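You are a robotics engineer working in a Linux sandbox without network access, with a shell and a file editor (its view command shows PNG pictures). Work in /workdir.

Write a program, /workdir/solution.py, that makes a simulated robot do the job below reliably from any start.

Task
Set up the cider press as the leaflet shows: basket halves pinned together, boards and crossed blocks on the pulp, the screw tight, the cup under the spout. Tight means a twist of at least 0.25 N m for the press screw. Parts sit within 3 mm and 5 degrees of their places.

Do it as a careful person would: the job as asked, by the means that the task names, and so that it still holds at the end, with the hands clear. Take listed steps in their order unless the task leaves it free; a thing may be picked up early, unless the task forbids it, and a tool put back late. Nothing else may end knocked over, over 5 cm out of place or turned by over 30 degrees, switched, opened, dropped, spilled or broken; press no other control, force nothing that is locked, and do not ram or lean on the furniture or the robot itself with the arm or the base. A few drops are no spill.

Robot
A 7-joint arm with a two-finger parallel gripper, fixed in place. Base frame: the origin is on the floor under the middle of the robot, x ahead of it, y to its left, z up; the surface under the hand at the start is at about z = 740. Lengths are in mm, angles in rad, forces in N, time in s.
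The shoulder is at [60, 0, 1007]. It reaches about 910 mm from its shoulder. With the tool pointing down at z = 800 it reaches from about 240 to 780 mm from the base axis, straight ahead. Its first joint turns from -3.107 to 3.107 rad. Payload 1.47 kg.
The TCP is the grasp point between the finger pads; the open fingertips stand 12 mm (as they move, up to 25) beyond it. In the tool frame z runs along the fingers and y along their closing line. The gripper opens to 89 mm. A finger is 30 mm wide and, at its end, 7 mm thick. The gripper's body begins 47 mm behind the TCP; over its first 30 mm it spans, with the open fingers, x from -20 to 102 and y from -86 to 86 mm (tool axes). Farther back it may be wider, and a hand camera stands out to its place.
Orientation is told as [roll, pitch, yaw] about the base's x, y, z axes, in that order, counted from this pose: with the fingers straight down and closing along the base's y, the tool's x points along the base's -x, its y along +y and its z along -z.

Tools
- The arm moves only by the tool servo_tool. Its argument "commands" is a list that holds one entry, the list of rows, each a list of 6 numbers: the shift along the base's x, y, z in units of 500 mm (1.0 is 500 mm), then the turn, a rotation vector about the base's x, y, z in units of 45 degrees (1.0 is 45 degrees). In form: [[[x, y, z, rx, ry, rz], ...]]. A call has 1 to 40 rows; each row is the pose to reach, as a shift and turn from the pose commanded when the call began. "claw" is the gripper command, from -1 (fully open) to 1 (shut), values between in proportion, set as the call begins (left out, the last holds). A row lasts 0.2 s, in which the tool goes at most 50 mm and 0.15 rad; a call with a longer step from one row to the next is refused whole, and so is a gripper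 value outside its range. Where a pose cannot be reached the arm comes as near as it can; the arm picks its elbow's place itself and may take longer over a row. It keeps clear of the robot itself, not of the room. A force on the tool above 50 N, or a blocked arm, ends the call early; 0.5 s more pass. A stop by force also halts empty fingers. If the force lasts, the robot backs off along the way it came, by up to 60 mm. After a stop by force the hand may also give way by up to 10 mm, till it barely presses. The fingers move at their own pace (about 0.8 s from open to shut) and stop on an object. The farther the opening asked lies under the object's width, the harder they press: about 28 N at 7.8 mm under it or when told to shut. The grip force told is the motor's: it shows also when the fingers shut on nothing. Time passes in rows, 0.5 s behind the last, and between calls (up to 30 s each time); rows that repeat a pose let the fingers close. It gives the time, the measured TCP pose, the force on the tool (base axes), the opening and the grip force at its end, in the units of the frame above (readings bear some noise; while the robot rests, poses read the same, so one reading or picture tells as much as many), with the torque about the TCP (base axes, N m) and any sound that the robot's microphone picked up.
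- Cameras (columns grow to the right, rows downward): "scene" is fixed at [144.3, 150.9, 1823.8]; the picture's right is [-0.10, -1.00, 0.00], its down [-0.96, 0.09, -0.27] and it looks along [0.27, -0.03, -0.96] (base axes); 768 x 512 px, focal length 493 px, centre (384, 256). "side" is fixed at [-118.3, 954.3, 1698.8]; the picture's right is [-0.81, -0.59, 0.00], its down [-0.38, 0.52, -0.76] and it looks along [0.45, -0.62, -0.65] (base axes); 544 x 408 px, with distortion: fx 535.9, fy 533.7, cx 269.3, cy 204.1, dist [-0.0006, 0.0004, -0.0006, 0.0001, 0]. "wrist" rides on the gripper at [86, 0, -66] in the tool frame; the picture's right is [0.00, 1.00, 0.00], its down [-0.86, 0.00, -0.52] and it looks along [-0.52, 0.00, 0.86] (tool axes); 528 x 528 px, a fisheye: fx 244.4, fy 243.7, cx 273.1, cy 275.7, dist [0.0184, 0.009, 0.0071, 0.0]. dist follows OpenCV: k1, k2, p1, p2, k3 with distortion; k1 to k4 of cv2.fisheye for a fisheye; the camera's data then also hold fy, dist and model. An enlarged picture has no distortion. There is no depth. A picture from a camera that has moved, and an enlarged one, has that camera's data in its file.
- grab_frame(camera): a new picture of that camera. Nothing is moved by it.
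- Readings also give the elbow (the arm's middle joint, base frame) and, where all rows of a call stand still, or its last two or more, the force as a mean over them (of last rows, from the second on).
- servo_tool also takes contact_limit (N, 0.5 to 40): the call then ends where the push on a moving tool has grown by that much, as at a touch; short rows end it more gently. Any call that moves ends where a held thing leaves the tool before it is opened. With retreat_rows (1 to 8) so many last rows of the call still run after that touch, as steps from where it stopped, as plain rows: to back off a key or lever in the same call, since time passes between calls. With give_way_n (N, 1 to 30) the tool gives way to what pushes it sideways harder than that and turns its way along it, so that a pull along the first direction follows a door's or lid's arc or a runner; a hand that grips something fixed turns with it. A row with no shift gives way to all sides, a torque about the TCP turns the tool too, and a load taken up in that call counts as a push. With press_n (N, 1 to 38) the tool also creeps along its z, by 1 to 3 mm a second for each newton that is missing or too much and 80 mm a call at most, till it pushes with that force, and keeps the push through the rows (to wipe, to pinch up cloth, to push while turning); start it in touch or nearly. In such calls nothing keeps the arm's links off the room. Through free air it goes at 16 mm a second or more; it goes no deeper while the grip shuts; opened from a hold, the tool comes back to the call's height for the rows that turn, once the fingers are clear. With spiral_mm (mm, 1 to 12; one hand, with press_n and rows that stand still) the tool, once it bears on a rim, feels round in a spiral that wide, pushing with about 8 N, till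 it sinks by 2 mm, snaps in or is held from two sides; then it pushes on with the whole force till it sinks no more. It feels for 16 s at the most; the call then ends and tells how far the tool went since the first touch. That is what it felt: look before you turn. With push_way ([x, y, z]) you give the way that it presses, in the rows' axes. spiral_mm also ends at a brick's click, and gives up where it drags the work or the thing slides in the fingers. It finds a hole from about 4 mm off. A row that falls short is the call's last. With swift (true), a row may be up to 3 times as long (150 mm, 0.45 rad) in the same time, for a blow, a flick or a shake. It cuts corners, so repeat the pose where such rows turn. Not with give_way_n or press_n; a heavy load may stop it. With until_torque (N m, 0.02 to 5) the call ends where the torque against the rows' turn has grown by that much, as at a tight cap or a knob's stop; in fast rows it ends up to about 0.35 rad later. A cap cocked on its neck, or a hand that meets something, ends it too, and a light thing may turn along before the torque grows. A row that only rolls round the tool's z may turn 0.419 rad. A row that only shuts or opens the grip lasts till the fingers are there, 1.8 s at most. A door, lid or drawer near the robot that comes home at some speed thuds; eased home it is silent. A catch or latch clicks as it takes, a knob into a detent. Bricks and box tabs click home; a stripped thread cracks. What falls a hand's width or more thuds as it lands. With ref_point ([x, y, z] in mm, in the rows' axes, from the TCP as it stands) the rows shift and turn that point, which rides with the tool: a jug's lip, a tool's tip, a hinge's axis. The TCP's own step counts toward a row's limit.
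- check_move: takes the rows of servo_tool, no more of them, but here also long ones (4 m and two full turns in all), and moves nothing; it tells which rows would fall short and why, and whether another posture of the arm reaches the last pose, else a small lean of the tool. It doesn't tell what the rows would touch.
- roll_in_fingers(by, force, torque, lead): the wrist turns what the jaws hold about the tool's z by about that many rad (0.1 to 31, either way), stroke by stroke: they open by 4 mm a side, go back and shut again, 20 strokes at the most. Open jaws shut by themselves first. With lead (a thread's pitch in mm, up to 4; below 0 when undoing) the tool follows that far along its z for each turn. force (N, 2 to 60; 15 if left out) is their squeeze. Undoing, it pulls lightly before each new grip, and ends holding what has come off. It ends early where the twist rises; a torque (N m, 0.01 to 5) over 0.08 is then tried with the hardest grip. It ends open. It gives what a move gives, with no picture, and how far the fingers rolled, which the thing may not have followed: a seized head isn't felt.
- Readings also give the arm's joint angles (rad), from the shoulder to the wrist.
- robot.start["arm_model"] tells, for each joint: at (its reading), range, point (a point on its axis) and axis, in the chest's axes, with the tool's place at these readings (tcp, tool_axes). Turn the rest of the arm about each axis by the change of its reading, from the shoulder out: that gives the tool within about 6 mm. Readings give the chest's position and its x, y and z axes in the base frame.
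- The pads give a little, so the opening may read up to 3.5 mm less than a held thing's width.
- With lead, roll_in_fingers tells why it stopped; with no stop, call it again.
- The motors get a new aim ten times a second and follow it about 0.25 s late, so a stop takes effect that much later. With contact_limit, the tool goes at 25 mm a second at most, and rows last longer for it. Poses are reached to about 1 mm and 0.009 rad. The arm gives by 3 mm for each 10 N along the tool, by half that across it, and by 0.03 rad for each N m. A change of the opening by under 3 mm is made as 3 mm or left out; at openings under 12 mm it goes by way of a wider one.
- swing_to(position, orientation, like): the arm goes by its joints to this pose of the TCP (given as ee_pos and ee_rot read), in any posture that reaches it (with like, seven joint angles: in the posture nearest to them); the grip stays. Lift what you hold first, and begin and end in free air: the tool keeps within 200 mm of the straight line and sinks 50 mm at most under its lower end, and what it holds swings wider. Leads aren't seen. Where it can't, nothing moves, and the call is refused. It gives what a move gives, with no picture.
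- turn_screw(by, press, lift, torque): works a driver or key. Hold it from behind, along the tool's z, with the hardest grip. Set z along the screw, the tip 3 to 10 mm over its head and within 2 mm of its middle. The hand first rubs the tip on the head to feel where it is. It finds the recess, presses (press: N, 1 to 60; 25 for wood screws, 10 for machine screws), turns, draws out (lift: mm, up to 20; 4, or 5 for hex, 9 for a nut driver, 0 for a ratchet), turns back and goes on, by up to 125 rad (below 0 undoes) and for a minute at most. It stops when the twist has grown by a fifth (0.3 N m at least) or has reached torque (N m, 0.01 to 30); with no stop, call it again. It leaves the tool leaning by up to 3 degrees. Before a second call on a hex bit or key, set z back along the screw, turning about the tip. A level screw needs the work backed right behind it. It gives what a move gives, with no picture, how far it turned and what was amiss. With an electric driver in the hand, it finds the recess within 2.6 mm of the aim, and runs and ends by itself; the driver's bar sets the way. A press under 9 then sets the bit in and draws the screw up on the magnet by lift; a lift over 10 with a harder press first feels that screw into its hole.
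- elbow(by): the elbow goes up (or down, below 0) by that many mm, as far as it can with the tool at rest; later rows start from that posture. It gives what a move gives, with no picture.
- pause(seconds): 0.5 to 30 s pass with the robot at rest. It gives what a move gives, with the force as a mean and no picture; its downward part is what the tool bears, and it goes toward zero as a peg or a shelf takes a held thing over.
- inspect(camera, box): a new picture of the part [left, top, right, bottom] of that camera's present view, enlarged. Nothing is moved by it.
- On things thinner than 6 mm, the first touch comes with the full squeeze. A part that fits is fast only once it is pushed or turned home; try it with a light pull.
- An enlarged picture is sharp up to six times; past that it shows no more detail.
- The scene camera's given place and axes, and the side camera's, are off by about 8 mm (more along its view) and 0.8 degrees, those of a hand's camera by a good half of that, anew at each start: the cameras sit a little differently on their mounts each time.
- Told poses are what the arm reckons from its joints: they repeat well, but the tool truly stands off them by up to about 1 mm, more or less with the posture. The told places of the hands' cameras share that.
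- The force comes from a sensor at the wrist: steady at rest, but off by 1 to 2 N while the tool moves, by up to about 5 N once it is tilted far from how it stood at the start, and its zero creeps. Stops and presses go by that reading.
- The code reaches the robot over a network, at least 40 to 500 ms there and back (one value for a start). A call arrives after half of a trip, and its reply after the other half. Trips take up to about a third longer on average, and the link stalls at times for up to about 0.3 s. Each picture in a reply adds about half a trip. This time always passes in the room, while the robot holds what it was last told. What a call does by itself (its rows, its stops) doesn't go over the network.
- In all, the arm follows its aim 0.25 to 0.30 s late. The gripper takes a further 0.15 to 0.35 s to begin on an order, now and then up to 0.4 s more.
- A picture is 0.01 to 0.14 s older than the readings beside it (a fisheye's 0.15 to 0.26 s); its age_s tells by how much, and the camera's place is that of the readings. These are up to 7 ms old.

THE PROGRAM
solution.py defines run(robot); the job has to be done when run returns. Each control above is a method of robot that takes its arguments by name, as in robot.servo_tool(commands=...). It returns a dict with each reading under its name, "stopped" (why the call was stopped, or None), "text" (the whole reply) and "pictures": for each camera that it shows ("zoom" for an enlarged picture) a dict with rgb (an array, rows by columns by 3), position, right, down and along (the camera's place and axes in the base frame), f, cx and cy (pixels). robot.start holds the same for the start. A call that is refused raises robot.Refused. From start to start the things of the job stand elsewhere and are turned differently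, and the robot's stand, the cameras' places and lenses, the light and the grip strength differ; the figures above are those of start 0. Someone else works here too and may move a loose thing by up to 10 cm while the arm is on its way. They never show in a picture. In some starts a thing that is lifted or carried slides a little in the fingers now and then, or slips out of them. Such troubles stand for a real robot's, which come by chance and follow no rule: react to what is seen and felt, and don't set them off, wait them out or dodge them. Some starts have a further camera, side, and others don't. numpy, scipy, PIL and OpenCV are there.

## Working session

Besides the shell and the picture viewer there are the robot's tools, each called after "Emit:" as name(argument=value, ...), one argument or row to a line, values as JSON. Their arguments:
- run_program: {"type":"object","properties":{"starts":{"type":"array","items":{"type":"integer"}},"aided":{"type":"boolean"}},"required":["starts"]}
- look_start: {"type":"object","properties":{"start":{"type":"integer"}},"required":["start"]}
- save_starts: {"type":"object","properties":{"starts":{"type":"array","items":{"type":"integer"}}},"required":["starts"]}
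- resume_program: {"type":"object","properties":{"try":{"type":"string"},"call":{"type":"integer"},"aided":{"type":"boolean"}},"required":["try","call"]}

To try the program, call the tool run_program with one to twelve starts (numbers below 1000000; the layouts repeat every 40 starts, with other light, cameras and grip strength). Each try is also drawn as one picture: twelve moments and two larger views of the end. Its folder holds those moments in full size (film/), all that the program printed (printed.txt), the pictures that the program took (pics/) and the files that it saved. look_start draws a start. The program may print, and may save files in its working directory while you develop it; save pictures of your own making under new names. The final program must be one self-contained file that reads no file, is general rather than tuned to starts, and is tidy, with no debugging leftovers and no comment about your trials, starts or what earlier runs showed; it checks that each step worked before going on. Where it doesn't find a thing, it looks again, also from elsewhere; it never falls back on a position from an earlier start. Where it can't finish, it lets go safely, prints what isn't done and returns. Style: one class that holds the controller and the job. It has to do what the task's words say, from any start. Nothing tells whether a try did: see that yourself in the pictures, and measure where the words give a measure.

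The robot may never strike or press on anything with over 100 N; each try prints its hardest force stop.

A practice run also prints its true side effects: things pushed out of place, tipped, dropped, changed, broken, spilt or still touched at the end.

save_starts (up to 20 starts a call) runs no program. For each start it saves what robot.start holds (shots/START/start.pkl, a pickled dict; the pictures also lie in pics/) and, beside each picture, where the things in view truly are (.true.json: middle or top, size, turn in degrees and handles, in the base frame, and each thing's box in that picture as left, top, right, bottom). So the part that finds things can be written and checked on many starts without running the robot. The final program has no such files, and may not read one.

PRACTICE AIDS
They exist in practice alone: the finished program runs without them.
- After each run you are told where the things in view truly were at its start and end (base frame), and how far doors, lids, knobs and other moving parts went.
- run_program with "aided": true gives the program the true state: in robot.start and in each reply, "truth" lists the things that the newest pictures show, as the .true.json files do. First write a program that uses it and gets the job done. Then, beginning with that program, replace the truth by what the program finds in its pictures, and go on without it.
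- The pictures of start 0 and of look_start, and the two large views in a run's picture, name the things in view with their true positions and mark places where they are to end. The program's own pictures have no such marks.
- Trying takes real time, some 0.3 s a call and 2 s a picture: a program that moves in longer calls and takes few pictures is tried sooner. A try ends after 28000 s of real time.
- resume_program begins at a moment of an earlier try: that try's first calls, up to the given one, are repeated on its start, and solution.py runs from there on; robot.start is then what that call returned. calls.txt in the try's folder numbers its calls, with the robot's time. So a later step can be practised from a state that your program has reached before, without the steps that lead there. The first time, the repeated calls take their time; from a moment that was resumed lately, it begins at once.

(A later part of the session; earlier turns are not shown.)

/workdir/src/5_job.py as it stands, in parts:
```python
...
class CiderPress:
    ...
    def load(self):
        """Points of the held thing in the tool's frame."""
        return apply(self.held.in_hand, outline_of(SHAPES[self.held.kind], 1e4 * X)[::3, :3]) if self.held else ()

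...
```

Emit:
run_program(
  starts=[260,261,262,263,264,265,266,267,268,269,270,271],
  aided=false,
)

```text
start 260: the program ran to its end; ended at 1019 s after 422 calls; force stops 0; side effects: none; picture: runs/045_start260/film.png
truly, at the start (base frame, mm): press stand middle [433.0, 486.0, 824.0], turned -48.0 degrees; basket half middle [299.0, 738.0, 795.0], turned -28.0 degrees; pressing board middle [144.0, 672.0, 753.0], turned -37.0 degrees; basket half middle [732.0, 460.0, 795.0], turned -60.0 degrees; pressing board middle [632.0, 151.0, 753.0], turned 59.0 degrees; pressing block middle [156.0, 524.0, 750.0], turned -71.0 degrees; pressing block middle [264.0, 584.0, 750.0], turned 130.0 degrees; pressing block middle [84.0, 566.0, 750.0], turned -44.0 degrees; pressing block middle [45.0, 635.0, 750.0], turned -106.0 degrees; thrust disc middle [536.0, 210.0, 749.0], turned -137.0 degrees; locking pin middle [401.0, 201.0, 782.0], turned -43.0 degrees; locking pin middle [441.0, 163.0, 782.0], turned -43.0 degrees; juice cup middle [190.0, 396.0, 766.0], turned 79.0 degrees; press screw middle [327.0, 315.0, 758.0], turned 43.0 degrees; short green log middle [-3.0, 682.0, 750.0], turned 45.0 degrees; short plain log middle [-39.0, 718.0, 750.0], turned 45.0 degrees
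truly, at the end (base frame, mm): press stand middle [433.0, 486.0, 824.0], turned -48.0 degrees; basket half middle [483.0, 531.0, 879.0], turned -48.0 degrees; pressing board middle [478.0, 526.0, 912.0], turned -48.0 degrees; basket half middle [426.0, 482.0, 879.0], turned 131.0 degrees; pressing board middle [431.0, 485.0, 912.0], turned 132.0 degrees; pressing block middle [438.0, 527.0, 935.0], turned -48.0 degrees; pressing block middle [474.0, 523.0, 955.0], turned -139.0 degrees; pressing block middle [436.0, 489.0, 955.0], turned -138.0 degrees; pressing block middle [472.0, 487.0, 935.0], turned -48.0 degrees; thrust disc middle [454.0, 506.0, 974.0], turned -35.0 degrees; locking pin middle [510.0, 445.0, 924.0], turned -48.0 degrees; locking pin middle [400.0, 569.0, 924.0], turned -49.0 degrees; juice cup middle [354.0, 416.0, 782.0], turned -118.0 degrees; press screw middle [455.0, 506.0, 950.0], turned -138.0 degrees; leaflet middle [523.0, 777.0, 873.0], turned -47.0 degrees; pin rack middle [448.0, 156.0, 760.0], turned -43.0 degrees
The cider press is set up.

start 261: the program ran to its end; ended at 1096 s after 477 calls; force stops 0; side effects: none; picture: runs/045_start261/film.png
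truly, at the start (base frame, mm): press stand middle [475.0, 100.0, 824.0], turned -90.0 degrees; basket half middle [538.0, 369.0, 795.0], turned 2.0 degrees; pressing board middle [382.0, 459.0, 753.0], turned 0.0 degrees; basket half middle [682.0, -151.0, 795.0], turned 39.0 degrees; pressing board middle [358.0, -309.0, 753.0], turned 179.0 degrees; pressing block middle [291.0, 115.0, 750.0], turned 20.0 degrees; pressing block middle [317.0, 282.0, 750.0], turned -158.0 degrees; pressing block middle [376.0, 378.0, 750.0], turned -57.0 degrees; pressing block middle [536.0, 271.0, 750.0], turned -164.0 degrees; thrust disc middle [437.0, -74.0, 749.0], turned -90.0 degrees; locking pin middle [290.0, -56.0, 782.0], turned -93.0 degrees; locking pin middle [287.0, -111.0, 782.0], turned -93.0 degrees; juice cup middle [437.0, 262.0, 766.0], turned 82.0 degrees; press screw middle [449.0, -184.0, 758.0], turned 104.0 degrees; short green log middle [330.0, 535.0, 750.0], turned 0.0 degrees; short plain log middle [330.0, 585.0, 750.0], turned 0.0 degrees
truly, at the end (base frame, mm): press stand middle [475.0, 100.0, 824.0], turned -90.0 degrees; basket half middle [468.0, 99.0, 879.0], turned 90.0 degrees; pressing board middle [537.0, 100.0, 912.0], turned -90.0 degrees; basket half middle [543.0, 100.0, 879.0], turned -90.0 degrees; pressing board middle [474.0, 100.0, 912.0], turned 90.0 degrees; pressing block middle [479.0, 100.0, 955.0], turned 180.0 degrees; pressing block middle [506.0, 126.0, 935.0], turned 90.0 degrees; pressing block middle [505.0, 74.0, 935.0], turned -91.0 degrees; pressing block middle [532.0, 99.0, 955.0], turned 0.0 degrees; thrust disc middle [505.0, 99.0, 974.0], turned 0.0 degrees; locking pin middle [506.0, 182.0, 924.0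], turned -90.0 degrees; locking pin middle [505.0, 17.0, 924.0], turned -89.0 degrees; juice cup middle [370.0, 100.0, 782.0], turned 173.0 degrees; press screw middle [505.0, 100.0, 950.0], turned -84.0 degrees; leaflet middle [767.0, 193.0, 873.0], turned -89.0 degrees; pin rack middle [287.0, -121.0, 760.0], turned -93.0 degrees
The cider press is set up.

start 262: the program ran to its end; ended at 1395 s after 587 calls; force stops 0; side effects: none; picture: runs/045_start262/film.png
truly, at the start (base frame, mm): press stand middle [482.0, 70.0, 824.0], turned -89.0 degrees; basket half middle [552.0, 312.0, 795.0], turned -88.0 degrees; pressing board middle [373.0, 401.0, 753.0], turned 1.0 degrees; basket half middle [677.0, -151.0, 795.0], turned -37.0 degrees; pressing board middle [361.0, -350.0, 753.0], turned -174.0 degrees; pressing block middle [271.0, 148.0, 750.0], turned 3.0 degrees; pressing block middle [272.0, 36.0, 750.0], turned 147.0 degrees; pressing block middle [322.0, 318.0, 750.0], turned -86.0 degrees; pressing block middle [297.0, 270.0, 750.0], turned 80.0 degrees; thrust disc middle [450.0, -132.0, 749.0], turned -74.0 degrees; locking pin middle [321.0, -138.0, 782.0], turned -88.0 degrees; locking pin middle [323.0, -193.0, 782.0], turned -88.0 degrees; juice cup middle [403.0, 238.0, 766.0], turned -112.0 degrees; press screw middle [480.0, -257.0, 758.0], turned -6.0 degrees; pin rack middle [324.0, -203.0, 760.0], turned -88.0 degrees
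truly, at the end (base frame, mm): press stand middle [481.0, 70.0, 824.0], turned -89.0 degrees; basket half middle [474.0, 69.0, 879.0], turned 91.0 degrees; pressing board middle [544.0, 71.0, 912.0], turned -89.0 degrees; basket half middle [550.0, 70.0, 879.0], turned -89.0 degrees; pressing board middle [480.0, 69.0, 912.0], turned 91.0 degrees; pressing block middle [537.0, 72.0, 955.0], turned 1.0 degrees; pressing block middle [486.0, 70.0, 955.0], turned -179.0 degrees; pressing block middle [513.0, 44.0, 935.0], turned -89.0 degrees; pressing block middle [510.0, 96.0, 935.0], turned -89.0 degrees; thrust disc middle [512.0, 70.0, 974.0], turned 16.0 degrees; locking pin middle [511.0, 152.0, 924.0], turned -90.0 degrees; locking pin middle [512.0, -13.0, 924.0], turned -88.0 degrees; juice cup middle [377.0, 68.0, 782.0], turned -18.0 degrees; press screw middle [511.0, 70.0, 950.0], turned 18.0 degrees; leaflet middle [750.0, 218.0, 873.0], turned -86.0 degrees; pin rack middle [324.0, -203.0, 760.0], turned -88.0 degrees
The cider press is set up.

start 263: the program ran to its end; ended at 1127 s after 472 calls; force stops 0; side effects: none; picture: runs/045_start263/film.png
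truly, at the start (base frame, mm): press stand middle [329.0, 561.0, 824.0], turned -37.0 degrees; basket half middle [190.0, 837.0, 795.0], turned 131.0 degrees; pressing board middle [103.0, 694.0, 753.0], turned -138.0 degrees; basket half middle [594.0, 547.0, 795.0], turned -130.0 degrees; pressing board middle [573.0, 324.0, 753.0], turned 28.0 degrees; pressing block middle [185.0, 404.0, 750.0], turned -112.0 degrees; pressing block middle [110.0, 590.0, 750.0], turned 105.0 degrees; pressing block middle [-43.0, 668.0, 750.0], turned -48.0 degrees; pressing block middle [16.0, 757.0, 750.0], turned 142.0 degrees; thrust disc middle [415.0, 372.0, 749.0], turned -46.0 degrees; locking pin middle [335.0, 289.0, 782.0], turned -47.0 degrees; locking pin middle [372.0, 248.0, 782.0], turned -47.0 degrees; juice cup middle [177.0, 651.0, 766.0], turned -45.0 degrees; press screw middle [491.0, 146.0, 758.0], turned -113.0 degrees; pin rack middle [379.0, 241.0, 760.0], turned -47.0 degrees
truly, at the end (base frame, mm): press stand middle [314.0, 519.0, 824.0], turned -40.0 degrees; basket half middle [310.0, 513.0, 879.0], turned 140.0 degrees; pressing board middle [313.0, 518.0, 912.0], turned 141.0 degrees; basket half middle [357.0, 571.0, 879.0], turned -40.0 degrees; pressing board middle [352.0, 566.0, 912.0], turned -40.0 degrees; pressing block middle [353.0, 525.0, 935.0], turned -39.0 degrees; pressing block middle [350.0, 562.0, 955.0], turned -130.0 degrees; pressing block middle [314.0, 558.0, 935.0], turned 140.0 degrees; pressing block middle [317.0, 522.0, 955.0], turned -130.0 degrees; thrust disc middle [333.0, 542.0, 974.0], turned 64.0 degrees; locking pin middle [270.0, 595.0, 924.0], turned -39.0 degrees; locking pin middle [397.0, 488.0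, 924.0], turned -38.0 degrees; juice cup middle [247.0, 438.0, 782.0], turned 124.0 degrees; press screw middle [333.0, 542.0, 950.0], turned 160.0 degrees; pin rack middle [379.0, 241.0, 760.0], turned -47.0 degrees
The cider press is set up.

start 264: the program ran to its end; ended at 1186 s after 496 calls; force stops 0; side effects: none; picture: runs/045_start264/film.png
truly, at the start (base frame, mm): press stand middle [475.0, 0.0, 824.0], turned -90.0 degrees; basket half middle [536.0, 323.0, 795.0], turned 93.0 degrees; pressing board middle [441.0, 315.0, 753.0], turned -90.0 degrees; basket half middle [770.0, -211.0, 795.0], turned 59.0 degrees; pressing board middle [593.0, -255.0, 753.0], turned 89.0 degrees; pressing block middle [379.0, 314.0, 750.0], turned -8.0 degrees; pressing block middle [389.0, 172.0, 750.0], turned 7.0 degrees; pressing block middle [283.0, 106.0, 750.0], turned -159.0 degrees; pressing block middle [293.0, 332.0, 750.0], turned -111.0 degrees; thrust disc middle [491.0, -220.0, 749.0], turned 58.0 degrees; locking pin middle [305.0, -173.0, 782.0], turned -58.0 degrees; locking pin middle [334.0, -220.0, 782.0], turned -58.0 degrees; juice cup middle [545.0, 169.0, 766.0], turned 96.0 degrees; press screw middle [293.0, -374.0, 758.0], turned 62.0 degrees; short green log middle [330.0, 435.0, 750.0], turned 0.0 degrees; short plain log middle [330.0, 485.0, 750.0], turned 0.0 degrees
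truly, at the end (base frame, mm): press stand middle [474.0, -1.0, 824.0], turned -90.0 degrees; basket half middle [468.0, -1.0, 879.0], turned 90.0 degrees; pressing board middle [474.0, 1.0, 912.0], turned 90.0 degrees; basket half middle [543.0, -2.0, 879.0], turned -91.0 degrees; pressing board middle [537.0, 0.0, 912.0], turned -90.0 degrees; pressing block middle [478.0, 1.0, 955.0], turned 0.0 degrees; pressing block middle [505.0, -27.0, 935.0], turned -90.0 degrees; pressing block middle [530.0, -1.0, 955.0], turned 0.0 degrees; pressing block middle [505.0, 25.0, 935.0], turned -90.0 degrees; thrust disc middle [505.0, 0.0, 974.0], turned -92.0 degrees; locking pin middle [505.0, -83.0, 924.0], turned 88.0 degrees; locking pin middle [505.0, 82.0, 924.0], turned 89.0 degrees; juice cup middle [370.0, 0.0, 782.0], turned -116.0 degrees; press screw middle [504.0, -1.0, 950.0], turned -148.0 degrees; pin rack middle [340.0, -228.0, 760.0], turned -58.0 degrees; leaflet middle [778.0, 135.0, 873.0], turned -92.0 degrees
The cider press is set up.

start 265: the program ran to its end; ended at 1061 s after 449 calls; force stops 0; side effects: none; picture: runs/045_start265/film.png
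truly, at the start (base frame, mm): press stand middle [536.0, 196.0, 824.0], turned -85.0 degrees; basket half middle [574.0, 518.0, 795.0], turned -92.0 degrees; pressing board middle [446.0, 496.0, 753.0], turned -172.0 degrees; basket half middle [830.0, -25.0, 795.0], turned 55.0 degrees; pressing board middle [570.0, -89.0, 753.0], turned -92.0 degrees; pressing block middle [325.0, 199.0, 750.0], turned 54.0 degrees; pressing block middle [395.0, 426.0, 750.0], turned -92.0 degrees; pressing block middle [520.0, 397.0, 750.0], turned 94.0 degrees; pressing block middle [358.0, 583.0, 750.0], turned 99.0 degrees; thrust disc middle [475.0, -30.0, 749.0], turned -87.0 degrees; locking pin middle [363.0, -1.0, 782.0], turned -103.0 degrees; locking pin middle [350.0, -54.0, 782.0], turned -103.0 degrees; juice cup middle [331.0, 340.0, 766.0], turned -55.0 degrees; press screw middle [334.0, -122.0, 801.0], turned -103.0 degrees
truly, at the end (base frame, mm): press stand middle [536.0, 196.0, 824.0], turned -85.0 degrees; basket half middle [604.0, 203.0, 879.0], turned -85.0 degrees; pressing board middle [536.0, 197.0, 912.0], turned 95.0 degrees; basket half middle [529.0, 198.0, 879.0], turned 95.0 degrees; pressing board middle [597.0, 202.0, 912.0], turned -85.0 degrees; pressing block middle [593.0, 202.0, 955.0], turned -175.0 degrees; pressing block middle [569.0, 174.0, 935.0], turned 95.0 degrees; pressing block middle [541.0, 197.0, 955.0], turned 5.0 degrees; pressing block middle [564.0, 226.0, 935.0], turned 95.0 degrees; thrust disc middle [567.0, 200.0, 974.0], turned 98.0 degrees; locking pin middle [560.0, 283.0, 924.0], turned -86.0 degrees; locking pin middle [572.0, 118.0, 924.0], turned 95.0 degrees; juice cup middle [433.0, 188.0, 782.0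], turned -50.0 degrees; press screw middle [566.0, 199.0, 950.0], turned 39.0 degrees; pin rack middle [348.0, -64.0, 760.0], turned -103.0 degrees
The cider press is set up.

start 266: the program ran to its end; ended at 1218 s after 516 calls; force stops 0; side effects: none; picture: runs/045_start266/film.png
truly, at the start (base frame, mm): press stand middle [483.0, 86.0, 824.0], turned -92.0 degrees; basket half middle [584.0, 408.0, 795.0], turned -94.0 degrees; pressing board middle [462.0, 436.0, 753.0], turned 103.0 degrees; basket half middle [696.0, -176.0, 795.0], turned -104.0 degrees; pressing board middle [501.0, -278.0, 753.0], turned 88.0 degrees; pressing block middle [362.0, 303.0, 750.0], turned 36.0 degrees; pressing block middle [271.0, 230.0, 750.0], turned 146.0 degrees; pressing block middle [373.0, 428.0, 750.0], turned 28.0 degrees; pressing block middle [268.0, 315.0, 750.0], turned 76.0 degrees; thrust disc middle [408.0, -127.0, 749.0], turned -75.0 degrees; locking pin middle [287.0, -77.0, 782.0], turned -89.0 degrees; locking pin middle [288.0, -132.0, 782.0], turned -89.0 degrees; juice cup middle [456.0, 302.0, 766.0], turned 85.0 degrees; press screw middle [303.0, -325.0, 757.0], turned -92.0 degrees; pin rack middle [288.0, -142.0, 760.0], turned -89.0 degrees
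truly, at the end (base frame, mm): press stand middle [484.0, 85.0, 824.0], turned -92.0 degrees; basket half middle [477.0, 87.0, 879.0], turned 87.0 degrees; pressing board middle [483.0, 86.0, 912.0], turned 87.0 degrees; basket half middle [552.0, 83.0, 879.0], turned -92.0 degrees; pressing board middle [545.0, 83.0, 912.0], turned -93.0 degrees; pressing block middle [488.0, 85.0, 955.0], turned 178.0 degrees; pressing block middle [513.0, 59.0, 935.0], turned 88.0 degrees; pressing block middle [515.0, 110.0, 935.0], turned -92.0 degrees; pressing block middle [540.0, 84.0, 955.0], turned 178.0 degrees; thrust disc middle [514.0, 85.0, 974.0], turned -137.0 degrees; locking pin middle [510.0, 3.0, 924.0], turned -93.0 degrees; locking pin middle [518.0, 168.0, 924.0], turned -93.0 degrees; juice cup middle [379.0, 90.0, 782.0], turned -68.0 degrees; press screw middle [514.0, 84.0, 950.0], turned -89.0 degrees; leaflet middle [758.0, 197.0, 873.0], turned -95.0 degrees; pin rack middle [288.0, -142.0, 760.0], turned -89.0 degrees
The cider press is set up.

start 267: the program ran to its end; ended at 1123 s after 498 calls; force stops 0; side effects: none; picture: runs/045_start267/film.png
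truly, at the start (base frame, mm): press stand middle [470.0, 531.0, 824.0], turned -42.0 degrees; basket half middle [318.0, 787.0, 795.0], turned 105.0 degrees; pressing board middle [165.0, 684.0, 753.0], turned 115.0 degrees; basket half middle [689.0, 457.0, 795.0], turned -122.0 degrees; pressing board middle [712.0, 252.0, 753.0], turned 76.0 degrees; pressing block middle [312.0, 396.0, 750.0], turned 78.0 degrees; pressing block middle [247.0, 484.0, 750.0], turned -161.0 degrees; pressing block middle [164.0, 559.0, 750.0], turned 32.0 degrees; pressing block middle [65.0, 629.0, 750.0], turned 7.0 degrees; thrust disc middle [574.0, 306.0, 749.0], turned -32.0 degrees; locking pin middle [415.0, 278.0, 782.0], turned -46.0 degrees; locking pin middle [453.0, 238.0, 782.0], turned -46.0 degrees; juice cup middle [272.0, 577.0, 766.0], turned 71.0 degrees; press screw middle [593.0, 117.0, 758.0], turned 108.0 degrees; pin rack middle [460.0, 231.0, 760.0], turned -46.0 degrees
truly, at the end (base frame, mm): press stand middle [427.0, 508.0, 824.0], turned -42.0 degrees; basket half middle [420.0, 503.0, 879.0], turned 137.0 degrees; pressing board middle [426.0, 507.0, 912.0], turned 138.0 degrees; basket half middle [472.0, 558.0, 879.0], turned -42.0 degrees; pressing board middle [467.0, 553.0, 912.0], turned -42.0 degrees; pressing block middle [463.0, 549.0, 955.0], turned 48.0 degrees; pressing block middle [466.0, 512.0, 935.0], turned 139.0 degrees; pressing block middle [429.0, 511.0, 955.0], turned 48.0 degrees; pressing block middle [427.0, 548.0, 935.0], turned -42.0 degrees; thrust disc middle [447.0, 531.0, 974.0], turned -165.0 degrees; locking pin middle [508.0, 475.0, 924.0], turned -43.0 degrees; locking pin middle [385.0, 586.0, 924.0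], turned -43.0 degrees; juice cup middle [356.0, 430.0, 782.0], turned 118.0 degrees; press screw middle [447.0, 530.0, 950.0], turned 151.0 degrees; pin rack middle [460.0, 231.0, 760.0], turned -46.0 degrees
The cider press is set up.

start 268: the program ran to its end; ended at 1003 s after 439 calls; force stops 0; side effects: none; picture: runs/045_start268/film.png
truly, at the start (base frame, mm): press stand middle [280.0, 570.0, 824.0], turned -41.0 degrees; basket half middle [195.0, 730.0, 795.0], turned 45.0 degrees; pressing board middle [55.0, 789.0, 753.0], turned -40.0 degrees; basket half middle [547.0, 485.0, 795.0], turned -179.0 degrees; pressing board middle [452.0, 292.0, 753.0], turned 85.0 degrees; pressing block middle [-150.0, 625.0, 750.0], turned -128.0 degrees; pressing block middle [161.0, 423.0, 750.0], turned -140.0 degrees; pressing block middle [-115.0, 709.0, 750.0], turned 141.0 degrees; pressing block middle [28.0, 658.0, 750.0], turned -10.0 degrees; thrust disc middle [379.0, 395.0, 749.0], turned -36.0 degrees; locking pin middle [248.0, 298.0, 782.0], turned -40.0 degrees; locking pin middle [290.0, 262.0, 782.0], turned -40.0 degrees; juice cup middle [60.0, 499.0, 766.0], turned 175.0 degrees; press screw middle [344.0, 217.0, 801.0], turned -40.0 degrees
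truly, at the end (base frame, mm): press stand middle [280.0, 570.0, 824.0], turned -41.0 degrees; basket half middle [275.0, 564.0, 879.0], turned 139.0 degrees; pressing board middle [320.0, 616.0, 912.0], turned -41.0 degrees; basket half middle [324.0, 620.0, 879.0], turned -41.0 degrees; pressing board middle [279.0, 569.0, 912.0], turned 140.0 degrees; pressing block middle [317.0, 611.0, 955.0], turned -130.0 degrees; pressing block middle [319.0, 576.0, 935.0], turned 140.0 degrees; pressing block middle [282.0, 572.0, 955.0], turned -130.0 degrees; pressing block middle [280.0, 609.0, 935.0], turned -40.0 degrees; thrust disc middle [299.0, 591.0, 974.0], turned 130.0 degrees; locking pin middle [238.0, 646.0, 924.0], turned 139.0 degrees; locking pin middle [363.0, 537.0, 924.0], turned 140.0 degrees; juice cup middle [211.0, 489.0, 782.0], turned -15.0 degrees; press screw middle [299.0, 592.0, 950.0], turned 154.0 degrees; pin rack middle [298.0, 256.0, 760.0], turned -40.0 degrees; leaflet middle [361.0, 886.0, 873.0], turned -47.0 degrees
The cider press is set up.

start 269: the program ran to its end; ended at 918 s after 397 calls; force stops 0; side effects: none; picture: runs/045_start269/film.png
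truly, at the start (base frame, mm): press stand middle [301.0, 513.0, 824.0], turned -45.0 degrees; basket half middle [208.0, 768.0, 795.0], turned -56.0 degrees; pressing board middle [78.0, 709.0, 753.0], turned 68.0 degrees; basket half middle [565.0, 500.0, 795.0], turned 26.0 degrees; pressing board middle [588.0, 298.0, 753.0], turned 157.0 degrees; pressing block middle [57.0, 524.0, 750.0], turned -42.0 degrees; pressing block middle [27.0, 557.0, 750.0], turned -50.0 degrees; pressing block middle [150.0, 604.0, 750.0], turned 164.0 degrees; pressing block middle [-40.0, 632.0, 750.0], turned 1.0 degrees; thrust disc middle [409.0, 320.0, 749.0], turned -47.0 degrees; locking pin middle [311.0, 236.0, 782.0], turned -39.0 degrees; locking pin middle [354.0, 202.0, 782.0], turned -39.0 degrees; juice cup middle [87.0, 456.0, 766.0], turned -32.0 degrees; press screw middle [183.0, 352.0, 758.0], turned 89.0 degrees; pin rack middle [362.0, 195.0, 760.0], turned -39.0 degrees
truly, at the end (base frame, mm): press stand middle [301.0, 513.0, 824.0], turned -45.0 degrees; basket half middle [350.0, 561.0, 879.0], turned -45.0 degrees; pressing board middle [299.0, 511.0, 912.0], turned 135.0 degrees; basket half middle [295.0, 508.0, 879.0], turned 135.0 degrees; pressing board middle [343.0, 556.0, 912.0], turned -45.0 degrees; pressing block middle [304.0, 516.0, 955.0], turned -135.0 degrees; pressing block middle [340.0, 552.0, 955.0], turned -135.0 degrees; pressing block middle [303.0, 553.0, 935.0], turned 135.0 degrees; pressing block middle [340.0, 516.0, 935.0], turned -45.0 degrees; thrust disc middle [322.0, 534.0, 974.0], turned 179.0 degrees; locking pin middle [381.0, 475.0, 924.0], turned -45.0 degrees; locking pin middle [265.0, 593.0, 924.0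], turned -45.0 degrees; juice cup middle [225.0, 438.0, 782.0], turned 133.0 degrees; press screw middle [322.0, 534.0, 950.0], turned -78.0 degrees; pin rack middle [362.0, 195.0, 760.0], turned -39.0 degrees
The cider press is set up.

start 270: the program ran to its end; ended at 978 s after 420 calls; force stops 0; side effects: none; picture: runs/045_start270/film.png
truly, at the start (base frame, mm): press stand middle [368.0, 493.0, 824.0], turned -47.0 degrees; basket half middle [223.0, 714.0, 795.0], turned -39.0 degrees; pressing board middle [54.0, 717.0, 753.0], turned 164.0 degrees; basket half middle [669.0, 493.0, 795.0], turned 30.0 degrees; pressing board middle [503.0, 227.0, 753.0], turned 153.0 degrees; pressing block middle [69.0, 515.0, 750.0], turned -42.0 degrees; pressing block middle [110.0, 481.0, 750.0], turned 116.0 degrees; pressing block middle [-46.0, 653.0, 750.0], turned -58.0 degrees; pressing block middle [8.0, 571.0, 750.0], turned 81.0 degrees; thrust disc middle [174.0, 371.0, 749.0], turned 24.0 degrees; locking pin middle [315.0, 265.0, 782.0], turned -45.0 degrees; locking pin middle [354.0, 226.0, 782.0], turned -45.0 degrees; juice cup middle [174.0, 549.0, 766.0], turned -128.0 degrees; press screw middle [432.0, 99.0, 758.0], turned -76.0 degrees; pin rack middle [361.0, 219.0, 760.0], turned -45.0 degrees
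truly, at the end (base frame, mm): press stand middle [368.0, 493.0, 824.0], turned -47.0 degrees; basket half middle [418.0, 540.0, 879.0], turned -47.0 degrees; pressing board middle [368.0, 493.0, 912.0], turned 133.0 degrees; basket half middle [363.0, 488.0, 879.0], turned 133.0 degrees; pressing board middle [413.0, 536.0, 912.0], turned -47.0 degrees; pressing block middle [372.0, 496.0, 955.0], turned 43.0 degrees; pressing block middle [408.0, 532.0, 955.0], turned -137.0 degrees; pressing block middle [373.0, 534.0, 935.0], turned -47.0 degrees; pressing block middle [408.0, 495.0, 935.0], turned -47.0 degrees; thrust disc middle [390.0, 514.0, 974.0], turned -113.0 degrees; locking pin middle [448.0, 454.0, 924.0], turned -46.0 degrees; locking pin middle [334.0, 574.0, 924.0], turned -46.0 degrees; juice cup middle [293.0, 422.0, 782.0], turned -145.0 degrees; press screw middle [390.0, 514.0, 950.0], turned -162.0 degrees; pin rack middle [361.0, 219.0, 760.0], turned -45.0 degrees
The cider press is set up.

start 271: the program ran to its end; ended at 1108 s after 477 calls; force stops 0; side effects: none; picture: runs/045_start271/film.png
truly, at the start (base frame, mm): press stand middle [475.0, 150.0, 824.0], turned -90.0 degrees; basket half middle [541.0, 389.0, 795.0], turned 79.0 degrees; pressing board middle [401.0, 476.0, 753.0], turned -59.0 degrees; basket half middle [579.0, -81.0, 795.0], turned -56.0 degrees; pressing board middle [398.0, -199.0, 753.0], turned -78.0 degrees; pressing block middle [282.0, 320.0, 750.0], turned -85.0 degrees; pressing block middle [275.0, 256.0, 750.0], turned 92.0 degrees; pressing block middle [283.0, 391.0, 750.0], turned 53.0 degrees; pressing block middle [278.0, 516.0, 750.0], turned 159.0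 degrees; thrust disc middle [408.0, -48.0, 749.0], turned -104.0 degrees; locking pin middle [278.0, 0.0, 782.0], turned -90.0 degrees; locking pin middle [278.0, -55.0, 782.0], turned -90.0 degrees; juice cup middle [417.0, 332.0, 766.0], turned 106.0 degrees; press screw middle [278.0, -125.0, 801.0], turned -90.0 degrees; pin rack middle [278.0, -65.0, 760.0], turned -90.0 degrees
truly, at the end (base frame, mm): press stand middle [475.0, 150.0, 824.0], turned -90.0 degrees; basket half middle [468.0, 150.0, 879.0], turned 90.0 degrees; pressing board middle [473.0, 150.0, 912.0], turned 90.0 degrees; basket half middle [542.0, 150.0, 879.0], turned -90.0 degrees; pressing board middle [536.0, 149.0, 912.0], turned -90.0 degrees; pressing block middle [531.0, 150.0, 955.0], turned 1.0 degrees; pressing block middle [479.0, 151.0, 955.0], turned 0.0 degrees; pressing block middle [505.0, 177.0, 935.0], turned 90.0 degrees; pressing block middle [505.0, 124.0, 935.0], turned 90.0 degrees; thrust disc middle [505.0, 149.0, 974.0], turned -15.0 degrees; locking pin middle [505.0, 233.0, 924.0], turned -89.0 degrees; locking pin middle [505.0, 67.0, 924.0], turned 89.0 degrees; juice cup middle [371.0, 151.0, 782.0], turned -105.0 degrees; press screw middle [505.0, 150.0, 950.0], turned 52.0 degrees; pin rack middle [278.0, -65.0, 760.0], turned -90.0 degrees
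The cider press is set up.
```

```bash
cd /workdir; head -2 dev/end43.txt; cat dev/check.py
cat > dev/end45.txt <<'E'
260: S 433 486 824 -48; H 483 531 879 -48; B 478 526 912 -48; H 426 482 879 131; B 431 485 912 132; K 438 527 935 -48; K 474 523 955 -139; K 436 489 955 -138; K 472 487 935 -48; D 454 506 974 -35; P 510 445 924 -48; P 400 569 924 -49; C 354 416 782 -118; W 455 506 950 -138
261: S 475 100 824 -90; H 468 99 879 90; B 537 100 912 -90; H 543 100 879 -90; B 474 100 912 90; K 479 100 955 180; K 506 126 935 90; K 505 74 935 -91; K 532 99 955 0; D 505 99 974 0; P 506 182 924 -90; P 505 17 924 -89; C 370 100 782 173; W 505 100 950 -84
262: S 481 70 824 -89; H 474 69 879 91; B 544 71 912 -89; H 550 70 879 -89; B 480 69 912 91; K 537 72 955 1; K 486 70 955 -179; K 513 44 935 -89; K 510 96 935 -89; D 512 70 974 16; P 511 152 924 -90; P 512 -13 924 -88; C 377 68 782 -18; W 511 70 950 18
263: S 314 519 824 -40; H 310 513 879 140; B 313 518 912 141; H 357 571 879 -40; B 352 566 912 -40; K 353 525 935 -39; K 350 562 955 -130; K 314 558 935 140; K 317 522 955 -130; D 333 542 974 64; P 270 595 924 -39; P 397 488 924 -38; C 247 438 782 124; W 333 542 950 160
264: S 474 -1 824 -90; H 468 -1 879 90; B 474 1 912 90; H 543 -2 879 -91; B 537 0 912 -90; K 478 1 955 0; K 505 -27 935 -90; K 530 -1 955 0; K 505 25 935 -90; D 505 0 974 -92; P 505 -83 924 88; P 505 82 924 89; C 370 0 782 -116; W 504 -1 950 -148
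265: S 536 196 824 -85; H 604 203 879 -85; B 536 197 912 95; H 529 198 879 95; B 597 202 912 -85; K 593 202 955 -175; K 569 174 935 95; K 541 197 955 5; K 564 226 935 95; D 567 200 974 98; P 560 283 924 -86; P 572 118 924 95; C 433 188 782 -50; W 566 199 950 39
266: S 484 85 824 -92; H 477 87 879 87; B 483 86 912 87; H 552 83 879 -92; B 545 83 912 -93; K 488 85 955 178; K 513 59 935 88; K 515 110 935 -92; K 540 84 955 178; D 514 85 974 -137; P 510 3 924 -93; P 518 168 924 -93; C 379 90 782 -68; W 514 84 950 -89
267: S 427 508 824 -42; H 420 503 879 137; B 426 507 912 138; H 472 558 879 -42; B 467 553 912 -42; K 463 549 955 48; K 466 512 935 139; K 429 511 955 48; K 427 548 935 -42; D 447 531 974 -165; P 508 475 924 -43; P 385 586 924 -43; C 356 430 782 118; W 447 530 950 151
268: S 280 570 824 -41; H 275 564 879 139; B 320 616 912 -41; H 324 620 879 -41; B 279 569 912 140; K 317 611 955 -130; K 319 576 935 140; K 282 572 955 -130; K 280 609 935 -40; D 299 591 974 130; P 238 646 924 139; P 363 537 924 140; C 211 489 782 -15; W 299 592 950 154
269: S 301 513 824 -45; H 350 561 879 -45; B 299 511 912 135; H 295 508 879 135; B 343 556 912 -45; K 304 516 955 -135; K 340 552 955 -135; K 303 553 935 135; K 340 516 935 -45; D 322 534 974 179; P 381 475 924 -45; P 265 593 924 -45; C 225 438 782 133; W 322 534 950 -78
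270: S 368 493 824 -47; H 418 540 879 -47; B 368 493 912 133; H 363 488 879 133; B 413 536 912 -47; K 372 496 955 43; K 408 532 955 -137; K 373 534 935 -47; K 408 495 935 -47; D 390 514 974 -113; P 448 454 924 -46; P 334 574 924 -46; C 293 422 782 -145; W 390 514 950 -162
271: S 475 150 824 -90; H 468 150 879 90; B 473 150 912 90; H 542 150 879 -90; B 536 149 912 -90; K 531 150 955 1; K 479 151 955 0; K 505 177 935 90; K 505 124 935 90; D 505 149 974 -15; P 505 233 924 -89; P 505 67 924 89; C 371 151 782 -105; W 505 150 950 52
E
cd dev; python3 check.py end45.txt; cd ..; for d in runs/045_*; do echo $d $(cat $d/printed.txt | tr '\n' ' ' | cut -c1-200) "| torque-stop:" $(grep -c roll_in $d/calls.txt); done; ls runs/045_start262; grep roll_in runs/045_start262/calls.txt | cut -c1-300
```

```text
240: S 441 106 824 -90; H 433 106 879 89; B 439 105 912 89; H 510 105 879 -92; B 503 106 912 -90; K 498 106 955 180; K 445 107 955 0; K 472 132 935 -91; K 472 80 935 -91; D 471 106 974 -28; P 470 23 924 -91; P 473 189 924 -91; C 337 107 782 -81; W 471 106 950 -98
241: S 398 431 824 -48; H 448 477 879 -48; B 444 472 912 -48; H 393 425 879 132; B 397 430 912 132; K 402 433 955 42; K 439 432 935 132; K 403 470 935 132; K 441 468 955 -138; D 421 451 974 -121; P 476 389 924 -48; P 365 513 924 134; C 319 361 782 53; W 421 451 950 -84
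# check.py FILE: end positions as told after a run (start: kind x y z yaw; ...) against the places
import sys; sys.path.insert(0,'/workdir/dev'); from final import *
N=dict(S='press stand',H='basket half',B='pressing board',K='pressing block',D='thrust disc',P='locking pin',C='juice cup',W='press screw')
for line in open(sys.argv[1]):
    if ':' not in line: continue
    s,rest=line.split(':'); T=[]
    for item in rest.split(';'):
        k,*v=item.split(); v=list(map(float,v)); T.append(dict(name=N[k],centre=np.array(v[:3]),yaw=v[3],tilt=0))
    o=offsets(T); d=[norm(x[1]*[1,1,x[0]!='screw']) for x in o]; y=[abs(x[2]) for x in o]
    print(s,len(T),'worst %.1f mm (%s), %.0f deg (%s); screw z %.0f'%(max(d),o[int(np.argmax(d))][0],max(y),o[int(np.argmax(y))][0],[t['centre'][2] for t in T if t['name']=='press screw'][0]))
260 14 worst 1.8 mm (basket half), 1 deg (basket half); screw z 950
261 14 worst 1.8 mm (basket half), 1 deg (pin); screw z 950
262 14 worst 2.1 mm (pin), 1 deg (pin); screw z 950
263 14 worst 1.6 mm (basket half), 2 deg (pin); screw z 950
264 14 worst 2.5 mm (basket half), 2 deg (pin); screw z 950
265 14 worst 3.1 mm (basket half), 1 deg (pin); screw z 950
266 14 worst 2.3 mm (pin), 1 deg (basket half); screw z 950
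267 14 worst 1.9 mm (basket half), 1 deg (basket half); screw z 950
268 14 worst 1.9 mm (basket half), 1 deg (pin); screw z 950
269 14 worst 1.9 mm (cup), 0 deg (basket half); screw z 950
270 14 worst 1.9 mm (pin), 1 deg (pin); screw z 950
271 14 worst 1.5 mm (basket half), 1 deg (pin); screw z 950
runs/045_start260 The cider press is set up. | torque-stop: 2
runs/045_start261 The cider press is set up. | torque-stop: 2
runs/045_start262 The cider press is set up. | torque-stop: 2
runs/045_start263 The cider press is set up. | torque-stop: 2
runs/045_start264 The cider press is set up. | torque-stop: 2
runs/045_start265 The cider press is set up. | torque-stop: 2
runs/045_start266 The cider press is set up. | torque-stop: 2
runs/045_start267 The cider press is set up. | torque-stop: 2
runs/045_start268 The cider press is set up. | torque-stop: 2
runs/045_start269 The cider press is set up. | torque-stop: 2
runs/045_start270 The cider press is set up. | torque-stop: 2
runs/045_start271 The cider press is set up. | torque-stop: 2
calls.txt
film
film.png
pics
printed.txt
solution.py
554 1286.2 s roll_in_fingers
555 1331.7 s roll_in_fingers
```

View /workdir/runs/045_start262/film.png

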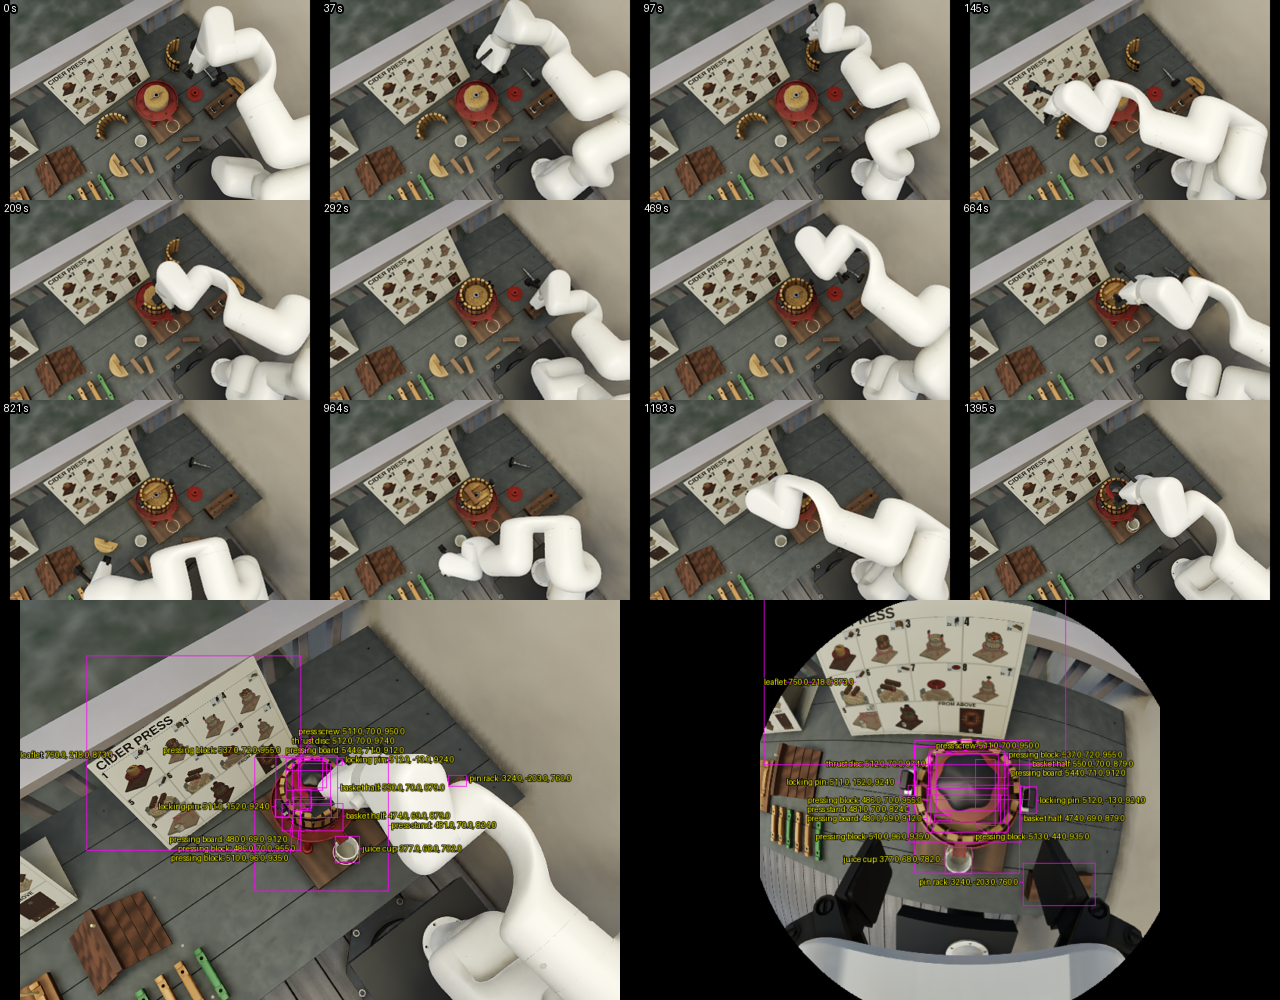

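```bash
cd /workdir; cat dev/final.py | head -40; ls shots | tr '\n' ' '; ls shots/25 shots/25/pics; python3 - <<'E'
import json,glob
for f in glob.glob('/workdir/shots/25/**/*scene*.true.json',recursive=True):
    d=json.load(open(f)); d=d if isinstance(d,list) else d.get('things',d)
    for t in d:
        if 'stand' in json.dumps(t)[:60]: print(t)
E
ls runs/045_start265/pics | tail -5
```

```text
# final.py RUN [starts]: true offsets of the parts from their places (stand frame), at the last picture (or at calls given with @)
import sys; sys.path.insert(0,'/workdir/dev'); from lib import *
def offsets(T,axis=None):
    P=[(o,*true_pose(o)) for o in T if o['name'] in NAMES]; S=[p for o,k,p in P if k=='stand']
    if not S: return None
    S=S[0]; S[2,3]=740; out=[]
    for kind,spots in leaflet_steps():
        for sp in spots:
            want=apply(sp.pose*np.array([[1,1,1,kind not in('board','basket half')]]*2+[[1]*4]*2),MID[kind]); c=[(norm((apply(inv(S),o['centre'])-want)*[1,1,.3 if kind=='screw' else 1]),o,p) for o,k,p in P if k==kind]
            if not c: out.append((kind,None)); continue
            d,o,p=min(c,key=lambda x:x[0]); e=apply(inv(S),o['centre'])-want; per=360/SYMMETRY[kind]
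            y=0 if SYMMETRY[kind]>2 else (np.degrees(untwist(inv(S@sp.pose)@p)[5])+per/2)%per-per/2
            out.append((kind,e,y,o['tilt']))
    return out
def fmt(out): return ' '.join(o[0][:3]+('?' if o[1] is None else ' far' if norm(o[1][:2])>30 else '(%.0f,%.0f,%.0f%s%s)'%(*(o[1]+.01),' y%.0f'%o[2] if abs(o[2])>2.5 else '',' t%d'%o[3] if o[3]>1 else '')+'!'*int(norm(o[1]*[1,1,o[0]!='screw'])>2.9)) for o in out).replace('-0','0')
def merged(D,upto=1e9):
    T={}
    for d in D:
        if d['call']<=upto:
            for n in {o['name'] for o in d['truth']}:
                new=[o for o in d['truth'] if o['name']==n]
                T[n]=new if len(new)>=PARTS.get(NAMES.get(n),1) else new+[o for o in T.get(n,[]) if all(norm(np.subtract(o['centre'],q['centre']))>12 for q in new)]
    return [o for v in T.values() for o in v]
if __name__=='__main__':
    for d in sorted(glob.glob(f'/workdir/runs/{int(sys.argv[1]):03d}_*')):
        s=d.split('start')[1]; args=[a for a in sys.argv[2:] if a[0]!='@']
        if args and s not in args: continue
        D=load(f'{sys.argv[1]}_{s}')
        for c in [int(a[1:]) for a in sys.argv[2:] if a[0]=='@'] or [1e9]: print(s,fmt(offsets(merged(D,c))))
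0 1 10 11 12 13 14 15 16 17 18 19 2 20 21 22 23 24 25 26 27 28 29 3 30 31 32 33 34 35 36 37 38 39 4 5 6 7 8 9 shots/25:
pics
start.pkl

shots/25/pics:
000_scene.json
000_scene.png
000_scene.true.json
000_side.json
000_side.png
000_side.true.json
000_wrist.json
000_wrist.png
000_wrist.true.json
{'name': 'press stand', 'centre': [536.0, 196.0, 824.0], 'size': [220.0, 280.0, 169.0], 'yaw': -85.0, 'tilt': 0, 'foot_top_z': [740.0, 909.0], 'box': [304, 189, 427, 334]}
495_zoom.png
501_wrist.json
501_wrist.png
502_zoom.json
502_zoom.png
```

```bash
cd /workdir; sed -n 186,215p src/4_parts.py; sed -n 660,700p src/5_job.py; sed -n 1209,1284p src/5_job.py
```

```text
def leaflet_steps():
    """The places of the parts in the stand's frame, in the leaflet's order."""
    return [("basket half", [place(-0.2, 0, 84), place(0.2, 0, 84, pi)]),
            ("pin", [place(0, y, 182, pi / 2) for y in (-83, 83)]),
            ("board", [place(0.4, 0, 159), place(-0.4, 0, 159, pi)]),
            ("block", [place(0, y, 185, pi / 2) for y in (-26, 26)]),
            ("block", [place(x, 0, 205) for x in (-26, 26)]),
            ("disc", [place(0, 0, 225)]),
            ("screw", [place(0, 0, 162)]),
            ("cup", [place(135, 0, 16)])]


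def obstacle(form, pose, spare=0):
    """A shape's solids where it stands, with a ball around them. In need, the hand may come nearer by the spare."""
    middle = (form.corners.min(axis=0) + form.corners.max(axis=0)) / 2
    return Record(solids=[planes @ inv(pose) for planes in form.solids], middle=apply(pose, middle),
                  radius=1.1 * norm(form.corners - middle, axis=1).max(), spare=spare)


def resting(kind, up):
    """The pose in which a thing lies over the origin on the plane z = 0, with that direction of its own up."""
    pose = turn(-np.arccos(np.clip(up[2], -1, 1)) * Y) @ turn(-np.arctan2(up[1], up[0]) * Z)
    return shift(*-apply(pose, MIDDLES[kind])[:2], -apply(pose, SHAPES[kind].corners)[:, 2].min()) @ pose


def leaned(kind, pose, tilt):
    """The pose tilted by that rotation vector, with the thing's lowest corner as low as before."""
    tilted = pose_of((turn(tilt) @ pose)[:3, :3], pose[:3, 3])
        for thing in [self.stand, *self.placed()]:
            thing.pose = change @ thing.pose

    def review(self):
        """Looks down on the press, and measures against the stand where each part on it lies."""
        self.set_opening(88)
        self.travel(self.vantage(self.stand.pose[:3, 3] - 20 * self.ahead, pi, 0, 450))
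        wide = self.picture()
        self.follow_stand(wide)
        view = self.look(self.stand, *self.placed())
        view.pose = self.stand.pose @ inv(self.check_stand(view)) @ view.pose
        for step, (kind, spots) in enumerate(self.steps):
            for thing in [spot.thing for spot in spots if spot.thing]:
                found = self.refit(kind, thing.pose, [view], 4, [thing], shapes=FROM_ABOVE)
                if step >= self.begun() or found.quality < .5 or displacement(thing, found.pose) > 1.5: dbg("   review", kind, round(found.quality, 2), found.count, six(inv(thing.pose) @ found.pose), err(Record(kind=kind, pose=found.pose)))  #D
                if found.quality > 0.45 and found.count > 40:
                    thing.pose = found.pose
                elif found.count > 40 and step >= self.begun() and kind != "screw":
                    self.track_askew(thing, view)
        if not self.missing():
            self.remember("press", wide)

    def track_askew(self, thing, view):
        """Fits a thing that has not come down flat at its place."""
        found = fit(SHAPES[thing.kind], thing.pose, [view], self.solids(thing.pose, [thing]), ANYHOW, 11)
        dbg("   askew", thing.kind, found.quality, six(inv(thing.pose) @ found.pose))  #D
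        if found.quality < 0.65:
            self.forget([thing])
            raise Setback(f"the {thing.kind} is not in its place")
        thing.pose = found.pose

    def track(self, thing, view, reach=6.0, rise=0.02):
        """Fits a resting thing anew. Tells how far it lies from where it was thought to be."""
        found = self.refit(thing.kind, thing.pose, [view], reach, [thing], rise)
        dbg("   track", thing.kind, round(found.edges, 2), round(found.colour, 2), found.count, six(inv(thing.pose) @ found.pose))  #D
        if likeness(thing.kind, found) < 0.4:
            self.forget([thing])
            raise Setback(f"the {thing.kind} is not where it was")
        change, thing.pose = displacement(thing, found.pose), found.pose
        return change

            self.swing(self.with_room(shift(z=130) @ self.tool, 25))

    def begun(self):
        """The number of the last step that has been begun."""
        return max([k for k, (_, spots) in enumerate(self.steps) if any(spot.thing for spot in spots)], default=0)

    def next_step(self):
        """Does the next thing that the leaflet asks for. Tells whether there was any."""
        checkpoint(self)  #D
        while self.in_the_way:
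            thing = self.in_the_way.pop()
            if among(thing, self.things) and np.isfinite((plan := self.stopover(thing)).cost):
                self.carry_out(plan)
        if self.nearer:
            self.draw_stand_in()
        for step, (kind, spots) in enumerate(self.steps):
            if step >= self.begun() and not (kind == "screw" and spots[0].thing):
                things = self.loose(kind) + [spot.thing for spot in spots if spot.thing]
                for spot in spots:
                    spot.thing = next((thing for thing in things if self.sits_at(thing, spot)), None)
            for spot in spots:
                if (spot.thing and step >= self.begun() and kind != "screw" and spot.tries < 5 and self.is_off(spot)
                        and np.isfinite((plan := self.nudge(spot)).cost)):
                    self.carry_out(plan)
                    return True
            if free := [spot for spot in spots if not spot.thing]:
                self.carry_out(self.choose(kind, free))
                return True
            if kind == "screw" and not self.tight:
                self.tighten(spots[0].thing)
                return True
        return False

    def recover(self, again):
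        """Gets the hand free and finds out anew where everything is; after another setback, in another order."""
        self.back_off()
        if self.work_area is not None:
            self.set_opening(88)
            self.find_missing(None if again else self.last_seen)
            self.review()

    def undone(self):
        """What the leaflet still asks for."""
        names = [kind for kind, spots in self.steps for spot in spots if not spot.thing]
        return names + ["tightening the screw"] * (not self.tight)

    def run(self):
        setbacks, trouble = Counter(), None
        while setbacks[len(self.undone())] < 6:
            try:
                if trouble:
                    self.recover(setbacks[len(self.undone())] % 2 == 0)
                if self.work_area is None:
                    self.survey()
                while self.next_step():
                    pass
                print("The cider press is set up.")
                return
            except (Setback, ValueError, self.robot.Refused) as setback:
                dbg("SETBACK", setback, traceback.format_exc() if isinstance(setback, ValueError) else "")  #D
                trouble = setback
                setbacks[len(self.undone())] += 2 if "not found" in str(trouble) else 1
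        self.give_up(trouble)

    def give_up(self, trouble):
        """Lets go, takes the hand up out of the way, and tells what is not done."""
        with suppress(Setback, self.robot.Refused):
            self.back_off()
        with suppress(Setback, self.robot.Refused):
            self.travel(self.vantage(self.open_air, pi, 0, 480))
        print(f"Stopped, because {trouble}. Not done: {', '.join(self.undone())}.")


def run(robot):
    debug_run(robot); return  #D
    CiderPress(robot).run()
```

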